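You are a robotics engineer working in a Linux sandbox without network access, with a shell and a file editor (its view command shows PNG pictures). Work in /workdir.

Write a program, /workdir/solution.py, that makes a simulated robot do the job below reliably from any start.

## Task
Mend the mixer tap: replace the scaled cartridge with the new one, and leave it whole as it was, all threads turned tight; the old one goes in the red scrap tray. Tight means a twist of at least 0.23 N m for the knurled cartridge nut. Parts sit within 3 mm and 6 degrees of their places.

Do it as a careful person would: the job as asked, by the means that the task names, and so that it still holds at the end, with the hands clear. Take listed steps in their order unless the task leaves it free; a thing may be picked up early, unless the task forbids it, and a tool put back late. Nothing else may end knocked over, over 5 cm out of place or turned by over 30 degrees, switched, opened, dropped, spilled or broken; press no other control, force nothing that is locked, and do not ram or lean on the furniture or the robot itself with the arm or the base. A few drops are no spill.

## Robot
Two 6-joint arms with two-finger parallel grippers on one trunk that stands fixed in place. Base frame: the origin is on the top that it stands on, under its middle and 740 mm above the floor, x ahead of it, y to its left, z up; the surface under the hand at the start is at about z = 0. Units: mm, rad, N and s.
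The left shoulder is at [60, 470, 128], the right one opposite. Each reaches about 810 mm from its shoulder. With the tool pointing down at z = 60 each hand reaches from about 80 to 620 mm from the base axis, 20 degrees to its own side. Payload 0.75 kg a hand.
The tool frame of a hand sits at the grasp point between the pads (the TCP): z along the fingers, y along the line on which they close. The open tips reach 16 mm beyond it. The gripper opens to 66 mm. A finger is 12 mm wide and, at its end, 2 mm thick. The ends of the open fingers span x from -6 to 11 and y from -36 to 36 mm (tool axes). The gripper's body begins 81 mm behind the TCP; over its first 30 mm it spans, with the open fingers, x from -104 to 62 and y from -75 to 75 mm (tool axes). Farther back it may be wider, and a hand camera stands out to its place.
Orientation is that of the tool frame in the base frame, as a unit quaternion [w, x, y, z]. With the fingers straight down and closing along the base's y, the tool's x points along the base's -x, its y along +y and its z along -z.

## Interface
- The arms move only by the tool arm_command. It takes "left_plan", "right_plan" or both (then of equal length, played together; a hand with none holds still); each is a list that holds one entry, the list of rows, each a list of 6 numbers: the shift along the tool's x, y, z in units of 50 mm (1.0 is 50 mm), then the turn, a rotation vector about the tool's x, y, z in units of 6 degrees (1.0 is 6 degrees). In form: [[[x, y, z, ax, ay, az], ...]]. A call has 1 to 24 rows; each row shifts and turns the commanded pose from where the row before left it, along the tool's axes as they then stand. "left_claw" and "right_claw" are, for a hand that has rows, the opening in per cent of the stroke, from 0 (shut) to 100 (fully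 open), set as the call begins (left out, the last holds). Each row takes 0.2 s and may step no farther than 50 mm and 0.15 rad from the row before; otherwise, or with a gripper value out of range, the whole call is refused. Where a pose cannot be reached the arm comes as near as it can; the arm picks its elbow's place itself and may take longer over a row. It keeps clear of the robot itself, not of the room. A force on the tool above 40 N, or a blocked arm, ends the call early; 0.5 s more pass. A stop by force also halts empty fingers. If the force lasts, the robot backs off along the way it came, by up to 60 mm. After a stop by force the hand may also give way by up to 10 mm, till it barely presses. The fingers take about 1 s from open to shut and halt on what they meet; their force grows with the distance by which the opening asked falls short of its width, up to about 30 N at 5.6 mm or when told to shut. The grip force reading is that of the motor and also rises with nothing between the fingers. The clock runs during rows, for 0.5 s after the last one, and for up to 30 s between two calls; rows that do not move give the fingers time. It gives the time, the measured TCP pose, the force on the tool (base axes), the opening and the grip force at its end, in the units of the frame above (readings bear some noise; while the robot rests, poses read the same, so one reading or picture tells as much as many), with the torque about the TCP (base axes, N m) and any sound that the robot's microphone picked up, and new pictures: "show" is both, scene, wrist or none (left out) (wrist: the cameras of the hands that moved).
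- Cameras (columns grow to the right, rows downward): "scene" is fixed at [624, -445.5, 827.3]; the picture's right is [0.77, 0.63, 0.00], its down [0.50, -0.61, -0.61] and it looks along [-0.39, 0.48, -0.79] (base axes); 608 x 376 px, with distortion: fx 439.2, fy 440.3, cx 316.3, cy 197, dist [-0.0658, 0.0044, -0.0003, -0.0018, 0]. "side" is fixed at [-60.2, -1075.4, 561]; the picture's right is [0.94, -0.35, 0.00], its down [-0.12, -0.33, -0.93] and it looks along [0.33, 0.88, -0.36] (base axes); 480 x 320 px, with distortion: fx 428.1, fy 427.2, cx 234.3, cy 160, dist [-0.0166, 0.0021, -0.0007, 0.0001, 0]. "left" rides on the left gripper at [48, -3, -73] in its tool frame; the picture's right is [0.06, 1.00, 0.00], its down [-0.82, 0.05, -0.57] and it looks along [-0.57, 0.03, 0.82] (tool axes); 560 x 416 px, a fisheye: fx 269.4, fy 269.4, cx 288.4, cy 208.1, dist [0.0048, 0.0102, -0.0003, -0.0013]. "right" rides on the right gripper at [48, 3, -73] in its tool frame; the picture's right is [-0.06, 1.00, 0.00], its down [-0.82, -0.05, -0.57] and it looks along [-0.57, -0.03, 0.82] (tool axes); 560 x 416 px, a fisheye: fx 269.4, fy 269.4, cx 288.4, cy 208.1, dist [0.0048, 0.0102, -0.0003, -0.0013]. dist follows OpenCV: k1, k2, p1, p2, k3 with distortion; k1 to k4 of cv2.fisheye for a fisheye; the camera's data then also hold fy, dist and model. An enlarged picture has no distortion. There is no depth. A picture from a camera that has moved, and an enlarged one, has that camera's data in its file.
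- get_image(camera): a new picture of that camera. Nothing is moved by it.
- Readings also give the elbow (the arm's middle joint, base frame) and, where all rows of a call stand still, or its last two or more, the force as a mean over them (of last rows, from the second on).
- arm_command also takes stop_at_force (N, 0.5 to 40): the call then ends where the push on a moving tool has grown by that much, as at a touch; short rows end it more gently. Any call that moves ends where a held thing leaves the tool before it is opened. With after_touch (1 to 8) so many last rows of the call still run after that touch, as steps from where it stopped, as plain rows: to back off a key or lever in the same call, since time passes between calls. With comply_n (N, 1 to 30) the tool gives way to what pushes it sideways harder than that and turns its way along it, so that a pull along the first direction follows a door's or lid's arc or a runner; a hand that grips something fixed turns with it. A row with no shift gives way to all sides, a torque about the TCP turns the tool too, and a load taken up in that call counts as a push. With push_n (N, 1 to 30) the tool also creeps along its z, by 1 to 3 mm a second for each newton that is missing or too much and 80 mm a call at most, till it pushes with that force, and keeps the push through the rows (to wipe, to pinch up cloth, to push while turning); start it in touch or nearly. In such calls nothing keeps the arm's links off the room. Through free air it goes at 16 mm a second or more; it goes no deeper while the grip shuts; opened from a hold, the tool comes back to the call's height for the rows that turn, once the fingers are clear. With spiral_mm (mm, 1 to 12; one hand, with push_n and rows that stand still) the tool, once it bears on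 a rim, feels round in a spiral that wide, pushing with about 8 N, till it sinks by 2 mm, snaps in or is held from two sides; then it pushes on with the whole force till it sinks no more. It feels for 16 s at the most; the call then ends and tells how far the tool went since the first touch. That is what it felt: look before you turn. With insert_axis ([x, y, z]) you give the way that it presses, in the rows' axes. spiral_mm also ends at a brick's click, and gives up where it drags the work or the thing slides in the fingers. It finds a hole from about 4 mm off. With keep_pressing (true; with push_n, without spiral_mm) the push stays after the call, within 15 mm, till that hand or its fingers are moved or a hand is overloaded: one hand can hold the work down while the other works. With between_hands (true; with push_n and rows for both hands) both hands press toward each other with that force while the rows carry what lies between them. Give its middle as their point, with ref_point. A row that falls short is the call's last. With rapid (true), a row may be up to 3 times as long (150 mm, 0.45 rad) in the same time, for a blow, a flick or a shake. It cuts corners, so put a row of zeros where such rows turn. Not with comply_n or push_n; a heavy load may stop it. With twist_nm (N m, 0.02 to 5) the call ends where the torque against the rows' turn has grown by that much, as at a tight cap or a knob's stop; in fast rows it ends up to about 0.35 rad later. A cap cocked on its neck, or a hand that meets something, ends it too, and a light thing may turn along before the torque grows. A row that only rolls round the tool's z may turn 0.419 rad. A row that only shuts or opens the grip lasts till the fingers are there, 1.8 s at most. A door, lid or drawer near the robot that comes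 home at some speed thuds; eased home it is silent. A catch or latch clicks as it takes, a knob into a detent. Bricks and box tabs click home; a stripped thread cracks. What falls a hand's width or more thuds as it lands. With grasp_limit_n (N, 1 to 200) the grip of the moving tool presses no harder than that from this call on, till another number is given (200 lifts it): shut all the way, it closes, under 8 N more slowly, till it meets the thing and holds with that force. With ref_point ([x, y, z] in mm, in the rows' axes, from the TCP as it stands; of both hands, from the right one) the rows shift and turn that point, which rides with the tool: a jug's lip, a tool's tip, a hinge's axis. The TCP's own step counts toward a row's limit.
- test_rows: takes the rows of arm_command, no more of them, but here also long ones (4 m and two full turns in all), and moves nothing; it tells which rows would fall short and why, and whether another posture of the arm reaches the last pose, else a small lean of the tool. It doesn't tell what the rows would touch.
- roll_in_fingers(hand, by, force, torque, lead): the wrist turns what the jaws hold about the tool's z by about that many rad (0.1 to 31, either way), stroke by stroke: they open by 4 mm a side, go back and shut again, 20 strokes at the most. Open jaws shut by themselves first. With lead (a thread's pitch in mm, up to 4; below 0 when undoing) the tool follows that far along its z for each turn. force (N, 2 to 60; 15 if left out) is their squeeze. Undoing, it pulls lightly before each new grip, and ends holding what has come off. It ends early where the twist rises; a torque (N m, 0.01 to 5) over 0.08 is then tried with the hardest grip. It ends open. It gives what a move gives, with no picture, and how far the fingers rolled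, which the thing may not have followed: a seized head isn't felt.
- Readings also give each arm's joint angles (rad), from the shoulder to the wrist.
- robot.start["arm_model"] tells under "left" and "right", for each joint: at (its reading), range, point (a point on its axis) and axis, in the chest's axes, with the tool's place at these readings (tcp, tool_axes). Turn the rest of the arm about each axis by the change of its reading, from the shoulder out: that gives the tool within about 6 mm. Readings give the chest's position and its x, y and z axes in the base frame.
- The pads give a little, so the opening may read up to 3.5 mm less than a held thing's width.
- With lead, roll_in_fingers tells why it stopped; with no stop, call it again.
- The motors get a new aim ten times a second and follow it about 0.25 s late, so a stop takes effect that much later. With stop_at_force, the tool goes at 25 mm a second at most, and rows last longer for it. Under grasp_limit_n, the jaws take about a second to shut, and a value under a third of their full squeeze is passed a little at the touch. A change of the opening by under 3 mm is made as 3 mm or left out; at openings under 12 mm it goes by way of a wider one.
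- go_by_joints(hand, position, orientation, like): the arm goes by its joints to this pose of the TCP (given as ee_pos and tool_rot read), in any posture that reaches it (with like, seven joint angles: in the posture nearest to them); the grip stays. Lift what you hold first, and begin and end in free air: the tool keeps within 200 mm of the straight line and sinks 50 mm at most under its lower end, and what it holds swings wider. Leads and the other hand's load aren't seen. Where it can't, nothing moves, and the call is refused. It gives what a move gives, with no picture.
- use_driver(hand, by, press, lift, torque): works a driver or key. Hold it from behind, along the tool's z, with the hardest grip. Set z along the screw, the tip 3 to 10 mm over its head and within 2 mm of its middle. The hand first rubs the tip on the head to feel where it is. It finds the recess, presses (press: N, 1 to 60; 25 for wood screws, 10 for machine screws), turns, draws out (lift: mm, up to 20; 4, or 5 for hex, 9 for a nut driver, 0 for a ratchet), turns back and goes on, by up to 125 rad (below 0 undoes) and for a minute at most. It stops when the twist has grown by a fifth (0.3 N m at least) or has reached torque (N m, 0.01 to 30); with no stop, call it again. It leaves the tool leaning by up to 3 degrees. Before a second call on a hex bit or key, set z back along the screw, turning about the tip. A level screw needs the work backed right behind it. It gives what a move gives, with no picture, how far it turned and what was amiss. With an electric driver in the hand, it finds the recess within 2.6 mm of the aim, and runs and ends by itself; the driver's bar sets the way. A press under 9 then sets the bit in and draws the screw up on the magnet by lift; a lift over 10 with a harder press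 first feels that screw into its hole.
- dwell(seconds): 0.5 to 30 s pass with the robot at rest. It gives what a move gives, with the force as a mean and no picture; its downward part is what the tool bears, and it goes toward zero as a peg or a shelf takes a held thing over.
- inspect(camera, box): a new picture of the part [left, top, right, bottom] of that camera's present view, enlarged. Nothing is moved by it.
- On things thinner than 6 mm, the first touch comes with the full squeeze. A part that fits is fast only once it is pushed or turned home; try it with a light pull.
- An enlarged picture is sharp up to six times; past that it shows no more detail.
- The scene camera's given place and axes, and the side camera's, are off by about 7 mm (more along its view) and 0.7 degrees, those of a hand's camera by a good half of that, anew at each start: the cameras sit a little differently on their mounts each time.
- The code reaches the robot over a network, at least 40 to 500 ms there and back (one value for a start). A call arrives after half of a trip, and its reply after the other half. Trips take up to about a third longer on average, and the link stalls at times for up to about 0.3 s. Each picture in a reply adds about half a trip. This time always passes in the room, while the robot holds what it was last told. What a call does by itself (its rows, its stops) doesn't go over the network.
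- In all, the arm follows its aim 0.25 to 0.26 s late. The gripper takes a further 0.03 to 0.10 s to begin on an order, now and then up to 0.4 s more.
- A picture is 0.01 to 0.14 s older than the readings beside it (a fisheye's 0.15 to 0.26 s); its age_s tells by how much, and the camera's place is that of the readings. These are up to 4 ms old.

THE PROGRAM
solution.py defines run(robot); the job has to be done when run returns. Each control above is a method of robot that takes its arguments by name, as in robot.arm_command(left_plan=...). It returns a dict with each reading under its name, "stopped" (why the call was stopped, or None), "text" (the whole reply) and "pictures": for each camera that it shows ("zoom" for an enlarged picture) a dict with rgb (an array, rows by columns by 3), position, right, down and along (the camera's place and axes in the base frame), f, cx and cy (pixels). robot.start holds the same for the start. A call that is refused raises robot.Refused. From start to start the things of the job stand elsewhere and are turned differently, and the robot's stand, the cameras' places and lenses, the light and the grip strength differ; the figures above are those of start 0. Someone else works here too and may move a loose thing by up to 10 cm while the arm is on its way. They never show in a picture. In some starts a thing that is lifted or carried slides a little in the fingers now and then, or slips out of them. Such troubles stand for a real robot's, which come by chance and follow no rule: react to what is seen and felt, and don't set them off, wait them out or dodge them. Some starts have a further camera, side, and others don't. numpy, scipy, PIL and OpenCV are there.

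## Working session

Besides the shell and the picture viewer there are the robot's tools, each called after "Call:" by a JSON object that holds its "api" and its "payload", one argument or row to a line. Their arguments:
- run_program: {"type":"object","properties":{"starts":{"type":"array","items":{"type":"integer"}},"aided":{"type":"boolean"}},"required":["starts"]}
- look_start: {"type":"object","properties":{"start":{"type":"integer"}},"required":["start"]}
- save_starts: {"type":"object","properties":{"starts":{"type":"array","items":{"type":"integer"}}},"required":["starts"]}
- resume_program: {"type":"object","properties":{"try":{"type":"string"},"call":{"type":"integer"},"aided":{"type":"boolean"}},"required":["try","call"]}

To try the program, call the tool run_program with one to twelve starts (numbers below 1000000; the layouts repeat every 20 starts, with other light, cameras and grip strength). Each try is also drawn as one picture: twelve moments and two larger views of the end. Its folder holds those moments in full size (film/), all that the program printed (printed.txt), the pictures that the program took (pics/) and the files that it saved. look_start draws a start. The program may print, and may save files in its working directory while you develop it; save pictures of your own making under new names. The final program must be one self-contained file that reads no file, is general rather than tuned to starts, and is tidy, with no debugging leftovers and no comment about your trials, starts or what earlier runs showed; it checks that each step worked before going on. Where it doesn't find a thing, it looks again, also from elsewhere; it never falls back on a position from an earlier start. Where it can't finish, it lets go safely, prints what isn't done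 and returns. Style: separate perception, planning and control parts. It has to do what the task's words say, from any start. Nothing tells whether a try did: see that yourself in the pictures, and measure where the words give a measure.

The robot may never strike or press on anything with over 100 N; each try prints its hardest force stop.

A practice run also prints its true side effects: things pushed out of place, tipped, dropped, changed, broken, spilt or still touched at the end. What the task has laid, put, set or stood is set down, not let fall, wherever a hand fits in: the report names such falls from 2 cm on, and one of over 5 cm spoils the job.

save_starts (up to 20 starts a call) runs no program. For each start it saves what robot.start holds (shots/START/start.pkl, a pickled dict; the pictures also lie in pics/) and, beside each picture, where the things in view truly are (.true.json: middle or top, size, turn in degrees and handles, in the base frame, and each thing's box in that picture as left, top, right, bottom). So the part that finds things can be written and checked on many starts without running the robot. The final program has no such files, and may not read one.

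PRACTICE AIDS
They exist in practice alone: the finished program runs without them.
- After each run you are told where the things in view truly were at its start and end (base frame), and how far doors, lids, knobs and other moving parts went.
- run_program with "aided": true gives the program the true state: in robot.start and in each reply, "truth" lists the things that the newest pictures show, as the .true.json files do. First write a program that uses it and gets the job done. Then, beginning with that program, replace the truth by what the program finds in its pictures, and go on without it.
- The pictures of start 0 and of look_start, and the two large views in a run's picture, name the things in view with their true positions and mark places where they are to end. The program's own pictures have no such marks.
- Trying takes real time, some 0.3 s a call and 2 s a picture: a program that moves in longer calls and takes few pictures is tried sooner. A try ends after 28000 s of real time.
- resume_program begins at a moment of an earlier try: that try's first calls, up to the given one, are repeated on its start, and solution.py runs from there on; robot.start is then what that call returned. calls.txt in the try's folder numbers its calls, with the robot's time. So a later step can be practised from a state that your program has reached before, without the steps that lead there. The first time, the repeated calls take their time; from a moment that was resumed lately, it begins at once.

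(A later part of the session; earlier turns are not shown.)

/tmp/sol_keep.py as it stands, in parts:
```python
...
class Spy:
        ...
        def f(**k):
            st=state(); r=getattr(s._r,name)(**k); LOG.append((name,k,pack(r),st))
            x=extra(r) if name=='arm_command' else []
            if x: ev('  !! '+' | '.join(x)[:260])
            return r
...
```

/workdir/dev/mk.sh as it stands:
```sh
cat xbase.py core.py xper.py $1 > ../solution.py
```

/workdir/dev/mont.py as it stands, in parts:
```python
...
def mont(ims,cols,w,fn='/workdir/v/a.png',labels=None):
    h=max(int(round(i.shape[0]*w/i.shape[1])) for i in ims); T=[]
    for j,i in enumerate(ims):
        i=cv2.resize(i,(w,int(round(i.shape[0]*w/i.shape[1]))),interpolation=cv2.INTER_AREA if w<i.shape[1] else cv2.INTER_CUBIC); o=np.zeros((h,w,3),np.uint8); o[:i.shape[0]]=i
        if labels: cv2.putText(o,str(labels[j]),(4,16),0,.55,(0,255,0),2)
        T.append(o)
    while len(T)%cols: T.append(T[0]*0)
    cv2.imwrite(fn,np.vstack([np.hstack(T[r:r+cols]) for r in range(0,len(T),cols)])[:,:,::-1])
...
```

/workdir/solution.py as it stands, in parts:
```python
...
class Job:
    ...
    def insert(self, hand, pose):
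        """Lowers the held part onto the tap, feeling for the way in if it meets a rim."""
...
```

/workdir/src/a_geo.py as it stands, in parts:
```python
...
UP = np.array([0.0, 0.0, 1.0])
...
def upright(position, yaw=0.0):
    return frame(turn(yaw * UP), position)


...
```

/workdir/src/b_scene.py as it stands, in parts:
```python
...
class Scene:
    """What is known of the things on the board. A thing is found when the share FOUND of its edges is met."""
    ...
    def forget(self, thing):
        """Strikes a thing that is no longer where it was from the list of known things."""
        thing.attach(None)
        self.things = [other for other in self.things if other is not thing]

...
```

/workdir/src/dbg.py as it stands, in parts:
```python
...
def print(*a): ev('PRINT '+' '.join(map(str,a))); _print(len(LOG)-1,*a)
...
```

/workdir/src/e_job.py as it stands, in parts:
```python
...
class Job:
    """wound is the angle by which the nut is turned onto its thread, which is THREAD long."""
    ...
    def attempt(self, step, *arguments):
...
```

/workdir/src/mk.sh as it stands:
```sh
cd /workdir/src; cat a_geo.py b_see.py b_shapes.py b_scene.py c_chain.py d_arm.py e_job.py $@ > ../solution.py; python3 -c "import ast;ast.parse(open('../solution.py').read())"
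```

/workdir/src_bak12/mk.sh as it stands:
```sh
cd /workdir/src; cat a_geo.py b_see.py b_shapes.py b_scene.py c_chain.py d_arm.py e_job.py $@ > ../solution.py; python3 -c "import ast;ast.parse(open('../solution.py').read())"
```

Call:
{"api": "run_program", "payload": {
  "starts": [265,266,267,268,269,270,271,272,273,274,275,276]
}}

```text
start 265: the program ran to its end; ended at 945 s after 557 calls; force stops 0; side effects: none; picture: runs/082_start265/film.png
truly, at the start (base frame, mm): new cartridge middle [262.0, 220.0, 38.0], turned -61.0 degrees; cartridge cover middle [320.0, 30.0, 124.0], turned -90.0 degrees; mixer lever middle [291.0, 30.0, 156.0], turned -90.0 degrees; mixer scrap top [255.0, -175.0, 13.0], turned -90.0 degrees; basin mixer tap middle [292.0, 30.0, 63.0], turned -90.0 degrees; grey work board middle [310.0, 30.0, 11.0], turned -90.0 degrees; red scrap tray middle [255.0, -175.0, 20.0], turned -90.0 degrees; tap leaflet middle [574.0, -16.0, 133.0], turned -87.0 degrees
truly, at the end (base frame, mm): new cartridge middle [320.0, 30.0, 130.0], turned 180.0 degrees; cartridge cover middle [320.0, 30.0, 124.0], turned -89.0 degrees; mixer lever middle [291.0, 30.0, 156.0], turned -89.0 degrees; scaled cartridge middle [254.0, -175.0, 42.0], turned -120.0 degrees; mixer scrap top [255.0, -175.0, 13.0], turned -90.0 degrees; red scrap tray middle [255.0, -175.0, 20.0], turned -90.0 degrees; basin mixer tap middle [292.0, 31.0, 63.0], turned -90.0 degrees
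The tap is mended.

start 266: the program ran to its end; ended at 947 s after 554 calls; force stops 1, the hardest at 40 N; side effects: none; picture: runs/082_start266/film.png
truly, at the start (base frame, mm): new cartridge middle [312.0, 222.0, 38.0], turned 139.0 degrees; cartridge cover middle [320.0, 30.0, 124.0], turned -90.0 degrees; mixer lever middle [291.0, 30.0, 156.0], turned -90.0 degrees; mixer scrap top [255.0, -175.0, 13.0], turned -90.0 degrees; basin mixer tap middle [292.0, 30.0, 63.0], turned -90.0 degrees; red scrap tray middle [255.0, -175.0, 20.0], turned -90.0 degrees; grey work board middle [310.0, 30.0, 11.0], turned -90.0 degrees; tap leaflet middle [587.0, -52.0, 133.0], turned -87.0 degrees
truly, at the end (base frame, mm): new cartridge middle [321.0, 31.0, 130.0], turned -90.0 degrees; cartridge cover middle [321.0, 32.0, 124.0], turned -88.0 degrees; mixer lever middle [292.0, 32.0, 156.0], turned -91.0 degrees; scaled cartridge middle [255.0, -175.0, 42.0], turned -151.0 degrees; mixer scrap top [255.0, -175.0, 13.0], turned -90.0 degrees; red scrap tray middle [255.0, -175.0, 20.0], turned -90.0 degrees; tap leaflet middle [587.0, -52.0, 133.0], turned -87.0 degrees
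The tap is mended.

start 267: the program ran to its end; ended at 805 s after 524 calls; force stops 0; side effects: none; picture: runs/082_start267/film.png
truly, at the start (base frame, mm): new cartridge middle [414.0, 66.0, 38.0], turned -7.0 degrees; cartridge cover middle [320.0, 30.0, 124.0], turned -90.0 degrees; mixer lever middle [291.0, 30.0, 156.0], turned -90.0 degrees; mixer scrap top [255.0, -175.0, 13.0], turned -90.0 degrees; basin mixer tap middle [292.0, 30.0, 63.0], turned -90.0 degrees; red scrap tray middle [255.0, -175.0, 20.0], turned -90.0 degrees; grey work board middle [310.0, 30.0, 11.0], turned -90.0 degrees; tap leaflet middle [574.0, 52.0, 133.0], turned -93.0 degrees
truly, at the end (base frame, mm): new cartridge middle [320.0, 31.0, 130.0], turned 2.0 degrees; cartridge cover middle [319.0, 31.0, 124.0], turned -87.0 degrees; mixer lever middle [291.0, 31.0, 156.0], turned -90.0 degrees; scaled cartridge middle [253.0, -174.0, 42.0], turned -180.0 degrees; mixer scrap top [255.0, -174.0, 13.0], turned -90.0 degrees; red scrap tray middle [255.0, -174.0, 20.0], turned -90.0 degrees
The tap is mended.

start 268: the program ran to its end; ended at 934 s after 627 calls; force stops 0; side effects: none; picture: runs/082_start268/film.png
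truly, at the start (base frame, mm): new cartridge middle [403.0, 228.0, 38.0], turned 4.0 degrees; cartridge cover middle [370.0, 30.0, 124.0], turned -90.0 degrees; mixer lever middle [341.0, 30.0, 156.0], turned -90.0 degrees; mixer scrap top [305.0, -175.0, 13.0], turned -90.0 degrees; basin mixer tap middle [342.0, 30.0, 63.0], turned -90.0 degrees; red scrap tray middle [305.0, -175.0, 20.0], turned -90.0 degrees; grey work board middle [360.0, 30.0, 11.0], turned -90.0 degrees; tap leaflet middle [646.0, 16.0, 133.0], turned -89.0 degrees
truly, at the end (base frame, mm): new cartridge middle [370.0, 31.0, 130.0], turned 1.0 degrees; cartridge cover middle [371.0, 32.0, 124.0], turned -88.0 degrees; mixer lever middle [342.0, 31.0, 156.0], turned -89.0 degrees; scaled cartridge middle [304.0, -175.0, 42.0], turned -120.0 degrees; mixer scrap top [305.0, -175.0, 13.0], turned -90.0 degrees; red scrap tray middle [305.0, -175.0, 20.0], turned -90.0 degrees; basin mixer tap middle [342.0, 32.0, 63.0], turned -89.0 degrees
Trouble: the nut slipped out of the fingers
Trouble: the lever does not sit in its place
The tap is mended.

start 269: the program ran to its end; ended at 958 s after 534 calls; force stops 1, the hardest at 40 N; side effects: none; picture: runs/082_start269/film.png
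truly, at the start (base frame, mm): new cartridge middle [350.0, 163.0, 38.0], turned -45.0 degrees; cartridge cover middle [370.0, 30.0, 124.0], turned -90.0 degrees; mixer lever middle [341.0, 30.0, 156.0], turned -90.0 degrees; mixer scrap top [305.0, -175.0, 13.0], turned -90.0 degrees; basin mixer tap middle [342.0, 30.0, 63.0], turned -90.0 degrees; red scrap tray middle [305.0, -175.0, 20.0], turned -90.0 degrees; grey work board middle [360.0, 30.0, 11.0], turned -90.0 degrees; tap leaflet middle [626.0, 43.0, 133.0], turned -94.0 degrees
truly, at the end (base frame, mm): new cartridge middle [371.0, 31.0, 130.0], turned -91.0 degrees; cartridge cover middle [371.0, 31.0, 124.0], turned -92.0 degrees; mixer lever middle [342.0, 31.0, 156.0], turned -92.0 degrees; scaled cartridge middle [303.0, -177.0, 42.0], turned -120.0 degrees; mixer scrap top [305.0, -175.0, 13.0], turned -90.0 degrees; red scrap tray middle [305.0, -175.0, 20.0], turned -90.0 degrees
The tap is mended.

start 270: the program ran to its end; ended at 869 s after 550 calls; force stops 0; side effects: none; picture: runs/082_start270/film.png
truly, at the start (base frame, mm): new cartridge middle [298.0, 102.0, 38.0], turned -80.0 degrees; cartridge cover middle [320.0, -20.0, 124.0], turned -90.0 degrees; mixer lever middle [291.0, -20.0, 156.0], turned -90.0 degrees; mixer scrap top [255.0, -225.0, 13.0], turned -90.0 degrees; basin mixer tap middle [292.0, -20.0, 63.0], turned -90.0 degrees; grey work board middle [310.0, -20.0, 11.0], turned -90.0 degrees; red scrap tray middle [255.0, -225.0, 20.0], turned -90.0 degrees; tap leaflet middle [583.0, -63.0, 133.0], turned -90.0 degrees
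truly, at the end (base frame, mm): new cartridge middle [321.0, -22.0, 130.0], turned -92.0 degrees; cartridge cover middle [321.0, -22.0, 124.0], turned -93.0 degrees; knurled cartridge nut middle [321.0, -22.0, 121.0], turned 49.0 degrees; mixer lever middle [292.0, -22.0, 156.0], turned -89.0 degrees; scaled cartridge middle [254.0, -225.0, 42.0], turned -120.0 degrees; mixer scrap top [255.0, -225.0, 13.0], turned -90.0 degrees; red scrap tray middle [255.0, -225.0, 20.0], turned -90.0 degrees; tap leaflet middle [583.0, -63.0, 133.0], turned -90.0 degrees
Trouble: the new cartridge has moved
The tap is mended.

start 271: the program ran to its end; ended at 908 s after 543 calls; force stops 0; side effects: none; picture: runs/082_start271/film.png
truly, at the start (base frame, mm): new cartridge middle [207.0, 204.0, 38.0], turned -143.0 degrees; cartridge cover middle [220.0, -20.0, 124.0], turned -90.0 degrees; mixer lever middle [191.0, -20.0, 156.0], turned -90.0 degrees; mixer scrap top [155.0, -225.0, 13.0], turned -90.0 degrees; basin mixer tap middle [192.0, -20.0, 63.0], turned -90.0 degrees; tap leaflet middle [487.0, -27.0, 133.0], turned -87.0 degrees; grey work board middle [210.0, -20.0, 11.0], turned -90.0 degrees; red scrap tray middle [155.0, -225.0, 20.0], turned -90.0 degrees
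truly, at the end (base frame, mm): new cartridge middle [220.0, -20.0, 130.0], turned 180.0 degrees; cartridge cover middle [220.0, -20.0, 124.0], turned -89.0 degrees; mixer lever middle [191.0, -20.0, 156.0], turned -91.0 degrees; scaled cartridge middle [156.0, -226.0, 42.0], turned 30.0 degrees; mixer scrap top [155.0, -225.0, 13.0], turned -90.0 degrees; red scrap tray middle [155.0, -225.0, 20.0], turned -90.0 degrees; tap leaflet middle [487.0, -27.0, 133.0], turned -87.0 degrees
The tap is mended.

start 272: the program ran to its end; ended at 896 s after 554 calls; force stops 0; side effects: none; picture: runs/082_start272/film.png
truly, at the start (base frame, mm): new cartridge middle [375.0, 217.0, 38.0], turned 170.0 degrees; cartridge cover middle [320.0, 30.0, 124.0], turned -90.0 degrees; mixer lever middle [291.0, 30.0, 156.0], turned -90.0 degrees; mixer scrap top [255.0, -175.0, 13.0], turned -90.0 degrees; basin mixer tap middle [292.0, 30.0, 63.0], turned -90.0 degrees; red scrap tray middle [255.0, -175.0, 20.0], turned -90.0 degrees; grey work board middle [310.0, 30.0, 11.0], turned -90.0 degrees; tap leaflet middle [578.0, 24.0, 133.0], turned -89.0 degrees
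truly, at the end (base frame, mm): new cartridge middle [320.0, 31.0, 130.0], turned -180.0 degrees; cartridge cover middle [320.0, 31.0, 124.0], turned -92.0 degrees; mixer lever middle [291.0, 31.0, 156.0], turned -90.0 degrees; scaled cartridge middle [255.0, -174.0, 42.0], turned -150.0 degrees; mixer scrap top [255.0, -175.0, 13.0], turned -90.0 degrees; red scrap tray middle [255.0, -175.0, 20.0], turned -90.0 degrees; basin mixer tap middle [292.0, 31.0, 63.0], turned -90.0 degrees
The tap is mended.

start 273: the program ran to its end; ended at 1424 s after 710 calls; force stops 0; side effects: none; picture: runs/082_start273/film.png
truly, at the start (base frame, mm): new cartridge middle [410.0, 56.0, 38.0], turned 136.0 degrees; cartridge cover middle [320.0, 30.0, 124.0], turned -90.0 degrees; mixer lever middle [291.0, 30.0, 156.0], turned -90.0 degrees; mixer scrap top [255.0, -175.0, 13.0], turned -90.0 degrees; basin mixer tap middle [292.0, 30.0, 63.0], turned -90.0 degrees; red scrap tray middle [255.0, -175.0, 20.0], turned -90.0 degrees; grey work board middle [310.0, 30.0, 11.0], turned -90.0 degrees; tap leaflet middle [581.0, 38.0, 133.0], turned -90.0 degrees
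truly, at the end (base frame, mm): cartridge cover middle [320.0, 32.0, 124.0], turned -88.0 degrees; mixer lever middle [291.0, 31.0, 156.0], turned -89.0 degrees; scaled cartridge middle [254.0, -177.0, 42.0], turned -120.0 degrees; mixer scrap top [255.0, -175.0, 13.0], turned -90.0 degrees; red scrap tray middle [255.0, -175.0, 20.0], turned -90.0 degrees; basin mixer tap middle [292.0, 31.0, 63.0], turned -90.0 degrees
Trouble: the lever slipped out of the fingers
Trouble: the fingers were held up on their way round the lever
Trouble: the fingers were held up on their way round the lever
Trouble: the fingers were held up on their way round the lever
Trouble: the fingers were held up on their way round the lever
Trouble: the fingers were held up on their way round the lever
The tap is mended.

start 274: the program ran to its end; ended at 876 s after 544 calls; force stops 0; side effects: none; picture: runs/082_start274/film.png
truly, at the start (base frame, mm): new cartridge middle [196.0, 178.0, 38.0], turned -100.0 degrees; cartridge cover middle [220.0, -20.0, 124.0], turned -90.0 degrees; mixer lever middle [191.0, -20.0, 156.0], turned -90.0 degrees; mixer scrap top [155.0, -225.0, 13.0], turned -90.0 degrees; basin mixer tap middle [192.0, -20.0, 63.0], turned -90.0 degrees; tap leaflet middle [481.0, 21.0, 133.0], turned -91.0 degrees; grey work board middle [210.0, -20.0, 11.0], turned -90.0 degrees; red scrap tray middle [155.0, -225.0, 20.0], turned -90.0 degrees
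truly, at the end (base frame, mm): new cartridge middle [220.0, -22.0, 130.0], turned -90.0 degrees; cartridge cover middle [220.0, -22.0, 124.0], turned -91.0 degrees; mixer lever middle [191.0, -21.0, 156.0], turned -91.0 degrees; scaled cartridge middle [155.0, -226.0, 42.0], turned 0.0 degrees; mixer scrap top [155.0, -226.0, 13.0], turned -90.0 degrees; red scrap tray middle [155.0, -226.0, 20.0], turned -90.0 degrees; tap leaflet middle [481.0, 21.0, 133.0], turned -91.0 degrees
The tap is mended.

start 275: the program ran to its end; ended at 783 s after 516 calls; force stops 0; side effects: none; picture: runs/082_start275/film.png
truly, at the start (base frame, mm): new cartridge middle [415.0, -1.0, 38.0], turned 121.0 degrees; cartridge cover middle [320.0, 30.0, 124.0], turned -90.0 degrees; mixer lever middle [291.0, 30.0, 156.0], turned -90.0 degrees; mixer scrap top [255.0, -175.0, 13.0], turned -90.0 degrees; basin mixer tap middle [292.0, 30.0, 63.0], turned -90.0 degrees; red scrap tray middle [255.0, -175.0, 20.0], turned -90.0 degrees; grey work board middle [310.0, 30.0, 11.0], turned -90.0 degrees; tap leaflet middle [585.0, 49.0, 133.0], turned -92.0 degrees
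truly, at the end (base frame, mm): new cartridge middle [320.0, 31.0, 130.0], turned 180.0 degrees; cartridge cover middle [319.0, 31.0, 124.0], turned -89.0 degrees; mixer lever middle [291.0, 31.0, 156.0], turned -91.0 degrees; scaled cartridge middle [251.0, -174.0, 42.0], turned -180.0 degrees; mixer scrap top [255.0, -175.0, 13.0], turned -90.0 degrees; red scrap tray middle [255.0, -175.0, 20.0], turned -90.0 degrees
The tap is mended.

start 276: the program ran to its end; ended at 864 s after 545 calls; force stops 1, the hardest at 40 N; side effects: none; picture: runs/082_start276/film.png
truly, at the start (base frame, mm): new cartridge middle [317.0, 202.0, 38.0], turned -78.0 degrees; cartridge cover middle [320.0, 30.0, 124.0], turned -90.0 degrees; mixer lever middle [291.0, 30.0, 156.0], turned -90.0 degrees; mixer scrap top [255.0, -175.0, 13.0], turned -90.0 degrees; basin mixer tap middle [292.0, 30.0, 63.0], turned -90.0 degrees; grey work board middle [310.0, 30.0, 11.0], turned -90.0 degrees; red scrap tray middle [255.0, -175.0, 20.0], turned -90.0 degrees; tap leaflet middle [591.0, 32.0, 133.0], turned -90.0 degrees
truly, at the end (base frame, mm): new cartridge middle [322.0, 30.0, 130.0], turned -92.0 degrees; cartridge cover middle [322.0, 30.0, 124.0], turned -89.0 degrees; mixer lever middle [293.0, 32.0, 156.0], turned -94.0 degrees; scaled cartridge middle [252.0, -172.0, 42.0], turned -118.0 degrees; mixer scrap top [255.0, -175.0, 13.0], turned -90.0 degrees; red scrap tray middle [255.0, -175.0, 20.0], turned -90.0 degrees
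The tap is mended.
```

View /workdir/runs/082_start273/film.png

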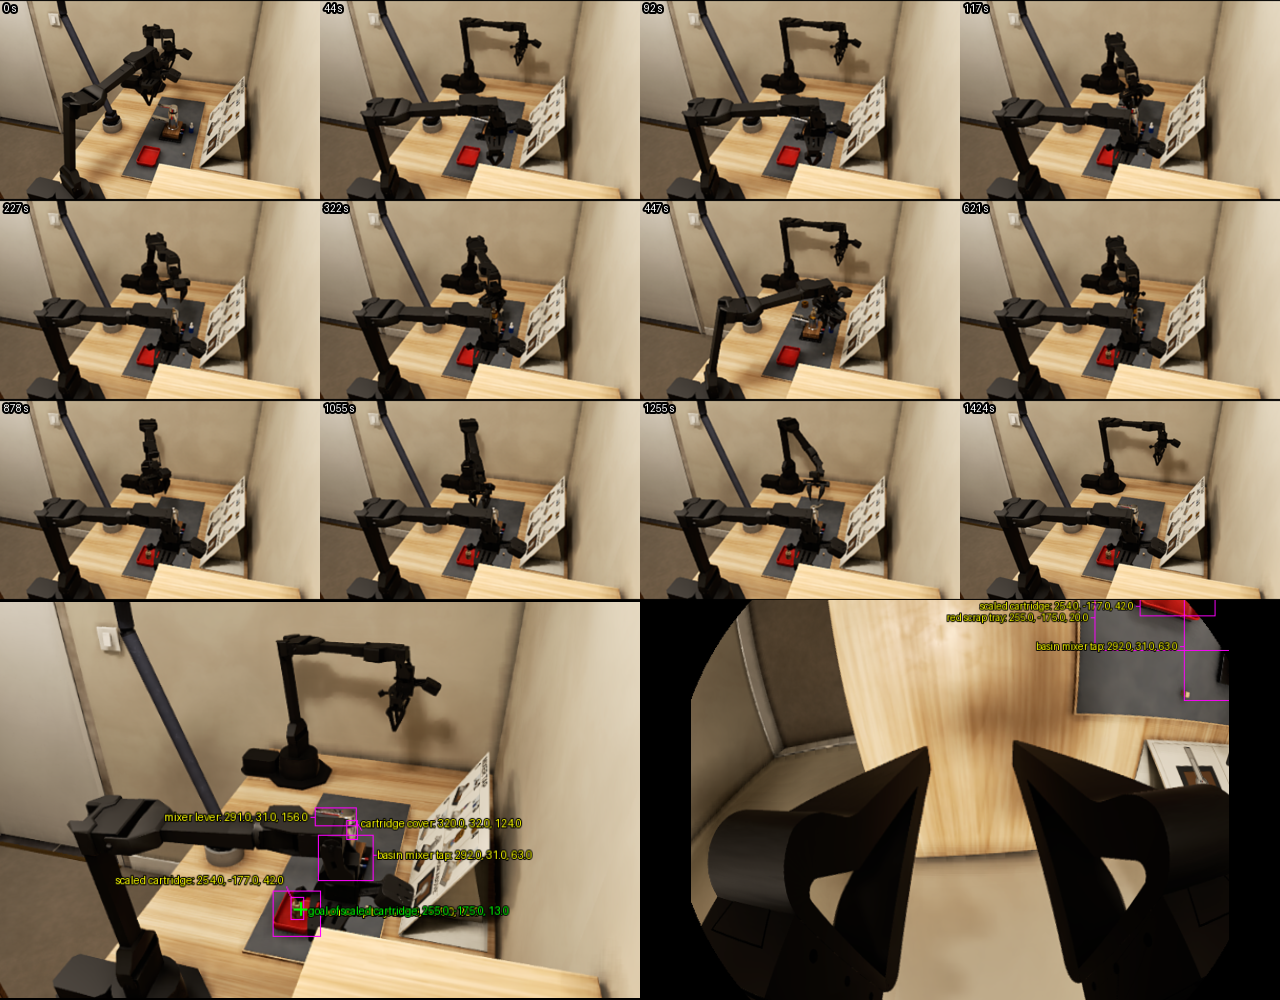

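```bash
cd /workdir; md5sum solution.py final_v12.py runs/082_start273/solution.py; python3 - <<'EOF'
import sys,cv2,glob; sys.path.insert(0,'dev')
from mont import mont
F=sorted(glob.glob('runs/082_start273/pics/*_zoom.png')); print(len(F))
F=F[-40:]
mont([cv2.imread(f)[...,::-1] for f in F],10,160,labels=[f.split('/')[-1][:3] for f in F])
EOF
```

```text
0a9ae6f2ff64dc85a8769589b55430a5  solution.py
0a9ae6f2ff64dc85a8769589b55430a5  final_v12.py
0a9ae6f2ff64dc85a8769589b55430a5  runs/082_start273/solution.py
77
```

View /workdir/v/a.png

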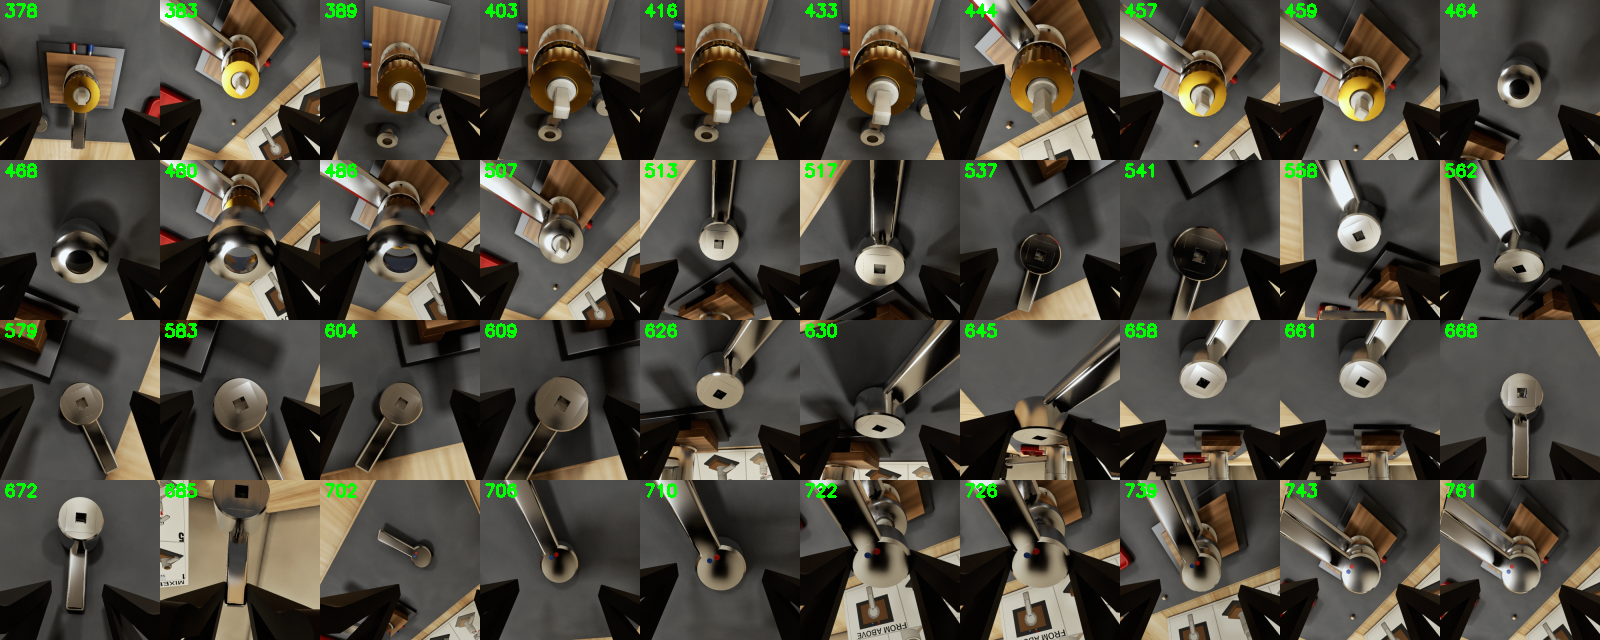

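```bash
cd /workdir/src; awk '$4=="inspect"{n++; if(n>=50 && n<=54) print n, $0}' ../runs/082_start273/calls.txt; ls ../runs/082_start273/pics/*_zoom.png | grep -n "507_\|513_" | sed 's/:.*\// /'; cat > rs2.py <<'EOF'

_sinit=Scene.__init__
def sinit(s):
    _sinit(s); s.forget(s.lever); s.lever.pose=upright([-60,150,9]); s.forget(s.old)
    s.new.parent,s.new.pose=s.tap,upright(s.new.seat*UP); s.things.append(s.new)
Scene.__init__=sinit
def jrun(s):
    for step in ((s.survey,),(s.calibrate,),(s.find,s.scene.tray),(s.put_on,s.scene.lever),(s.press_home,),(s.withdraw,)): s.attempt(*step)
    print('done')
Job.run=jrun
_run2=run
def run(robot):
    S=dict(robot.start); z=[[[0]*6]*6]
    robot.arm_command(left_plan=z,right_plan=z,left_claw=100,right_claw=100)
    for side,pos in (("right",[312,-165,293]),("left",[265,114,293])): robot.go_by_joints(hand=side,position=pos,orientation=[0,0,1,0])
    S.update(robot.arm_command(left_plan=z,right_plan=z,show="both"))
    class W:
        start=S; Refused=robot.Refused
        def __getattr__(s,n): return getattr(robot,n)
    _run2(W())
EOF
sh mk.sh dbg.py rs2.py
```

```text
50 441 818.7 s inspect
51 462 842.0 s inspect
52 467 881.7 s inspect
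53 471 886.2 s inspect
54 490 941.9 s inspect
51 507_zoom.png
52 513_zoom.png
```

```bash
cd /workdir; md5sum solution.py final_v12.py; ls src | head -100; ls runs | tail -20; wc -l src/[a-e]_*.py; cat src/mk.sh; cat src/rs2.py
```

```text
671372dcc26175a512a8475720527b62  solution.py
0a9ae6f2ff64dc85a8769589b55430a5  final_v12.py
a_geo.py
b_scene.py
b_see.py
b_shapes.py
c_chain.py
crop.py
d_arm.py
dbg.py
e_job.py
ed.py
fo.py
k1.py
k2.py
k3.py
k4.py
lg.py
lv.py
lvrep.sh
mk.sh
mx.sh
my.sh
old
probe.py
rep.py
rs.py
rs2.py
sh.py
t1.py
t10.py
t11.py
t12.py
t13.py
t14.py
t15.py
t16.py
t17.py
t18.py
t19.py
t2.py
t20.py
t21.py
t22.py
t23.py
t24.py
t25.py
t26.py
t27.py
t28.py
t29.py
t3.py
t30.py
t31.py
t32.py
t33.py
t34.py
t35.py
t36.py
t37.py
t38.py
t39.py
t4.py
t40.py
t41.py
t42.py
t43.py
t44.py
t45.py
t46.py
t5.py
t50.py
t51.py
t52.py
t53.py
t54.py
t55.py
t56.py
t57.py
t58.py
t59.py
t6.py
t60.py
t61.py
t62.py
t7.py
t8.py
t9.py
t_lib.py
t_tap.py
tr.py
tt.sh
x1.py
x10.py
x11.py
x12.py
x13.py
x2.py
x20.py
x3.py
x4.py
x5.py
080_start258
080_start259
080_start260
080_start261
080_start262
080_start263
080_start264
081_start264
082_start265
082_start266
082_start267
082_start268
082_start269
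082_start270
082_start271
082_start272
082_start273
082_start274
082_start275
082_start276
  100 src/a_geo.py
  255 src/b_scene.py
  273 src/b_see.py
   82 src/b_shapes.py
  249 src/c_chain.py
  197 src/d_arm.py
  500 src/e_job.py
 1656 total
cd /workdir/src; cat a_geo.py b_see.py b_shapes.py b_scene.py c_chain.py d_arm.py e_job.py $@ > ../solution.py; python3 -c "import ast;ast.parse(open('../solution.py').read())"

_sinit=Scene.__init__
def sinit(s):
    _sinit(s); s.forget(s.lever); s.lever.pose=upright([-60,150,9]); s.forget(s.old)
    s.new.parent,s.new.pose=s.tap,upright(s.new.seat*UP); s.things.append(s.new)
Scene.__init__=sinit
def jrun(s):
    for step in ((s.survey,),(s.calibrate,),(s.find,s.scene.tray),(s.put_on,s.scene.lever),(s.press_home,),(s.withdraw,)): s.attempt(*step)
    print('done')
Job.run=jrun
_run2=run
def run(robot):
    S=dict(robot.start); z=[[[0]*6]*6]
    robot.arm_command(left_plan=z,right_plan=z,left_claw=100,right_claw=100)
    for side,pos in (("right",[312,-165,293]),("left",[265,114,293])): robot.go_by_joints(hand=side,position=pos,orientation=[0,0,1,0])
    S.update(robot.arm_command(left_plan=z,right_plan=z,show="both"))
    class W:
        start=S; Refused=robot.Refused
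        def __getattr__(s,n): return getattr(robot,n)
    _run2(W())
```

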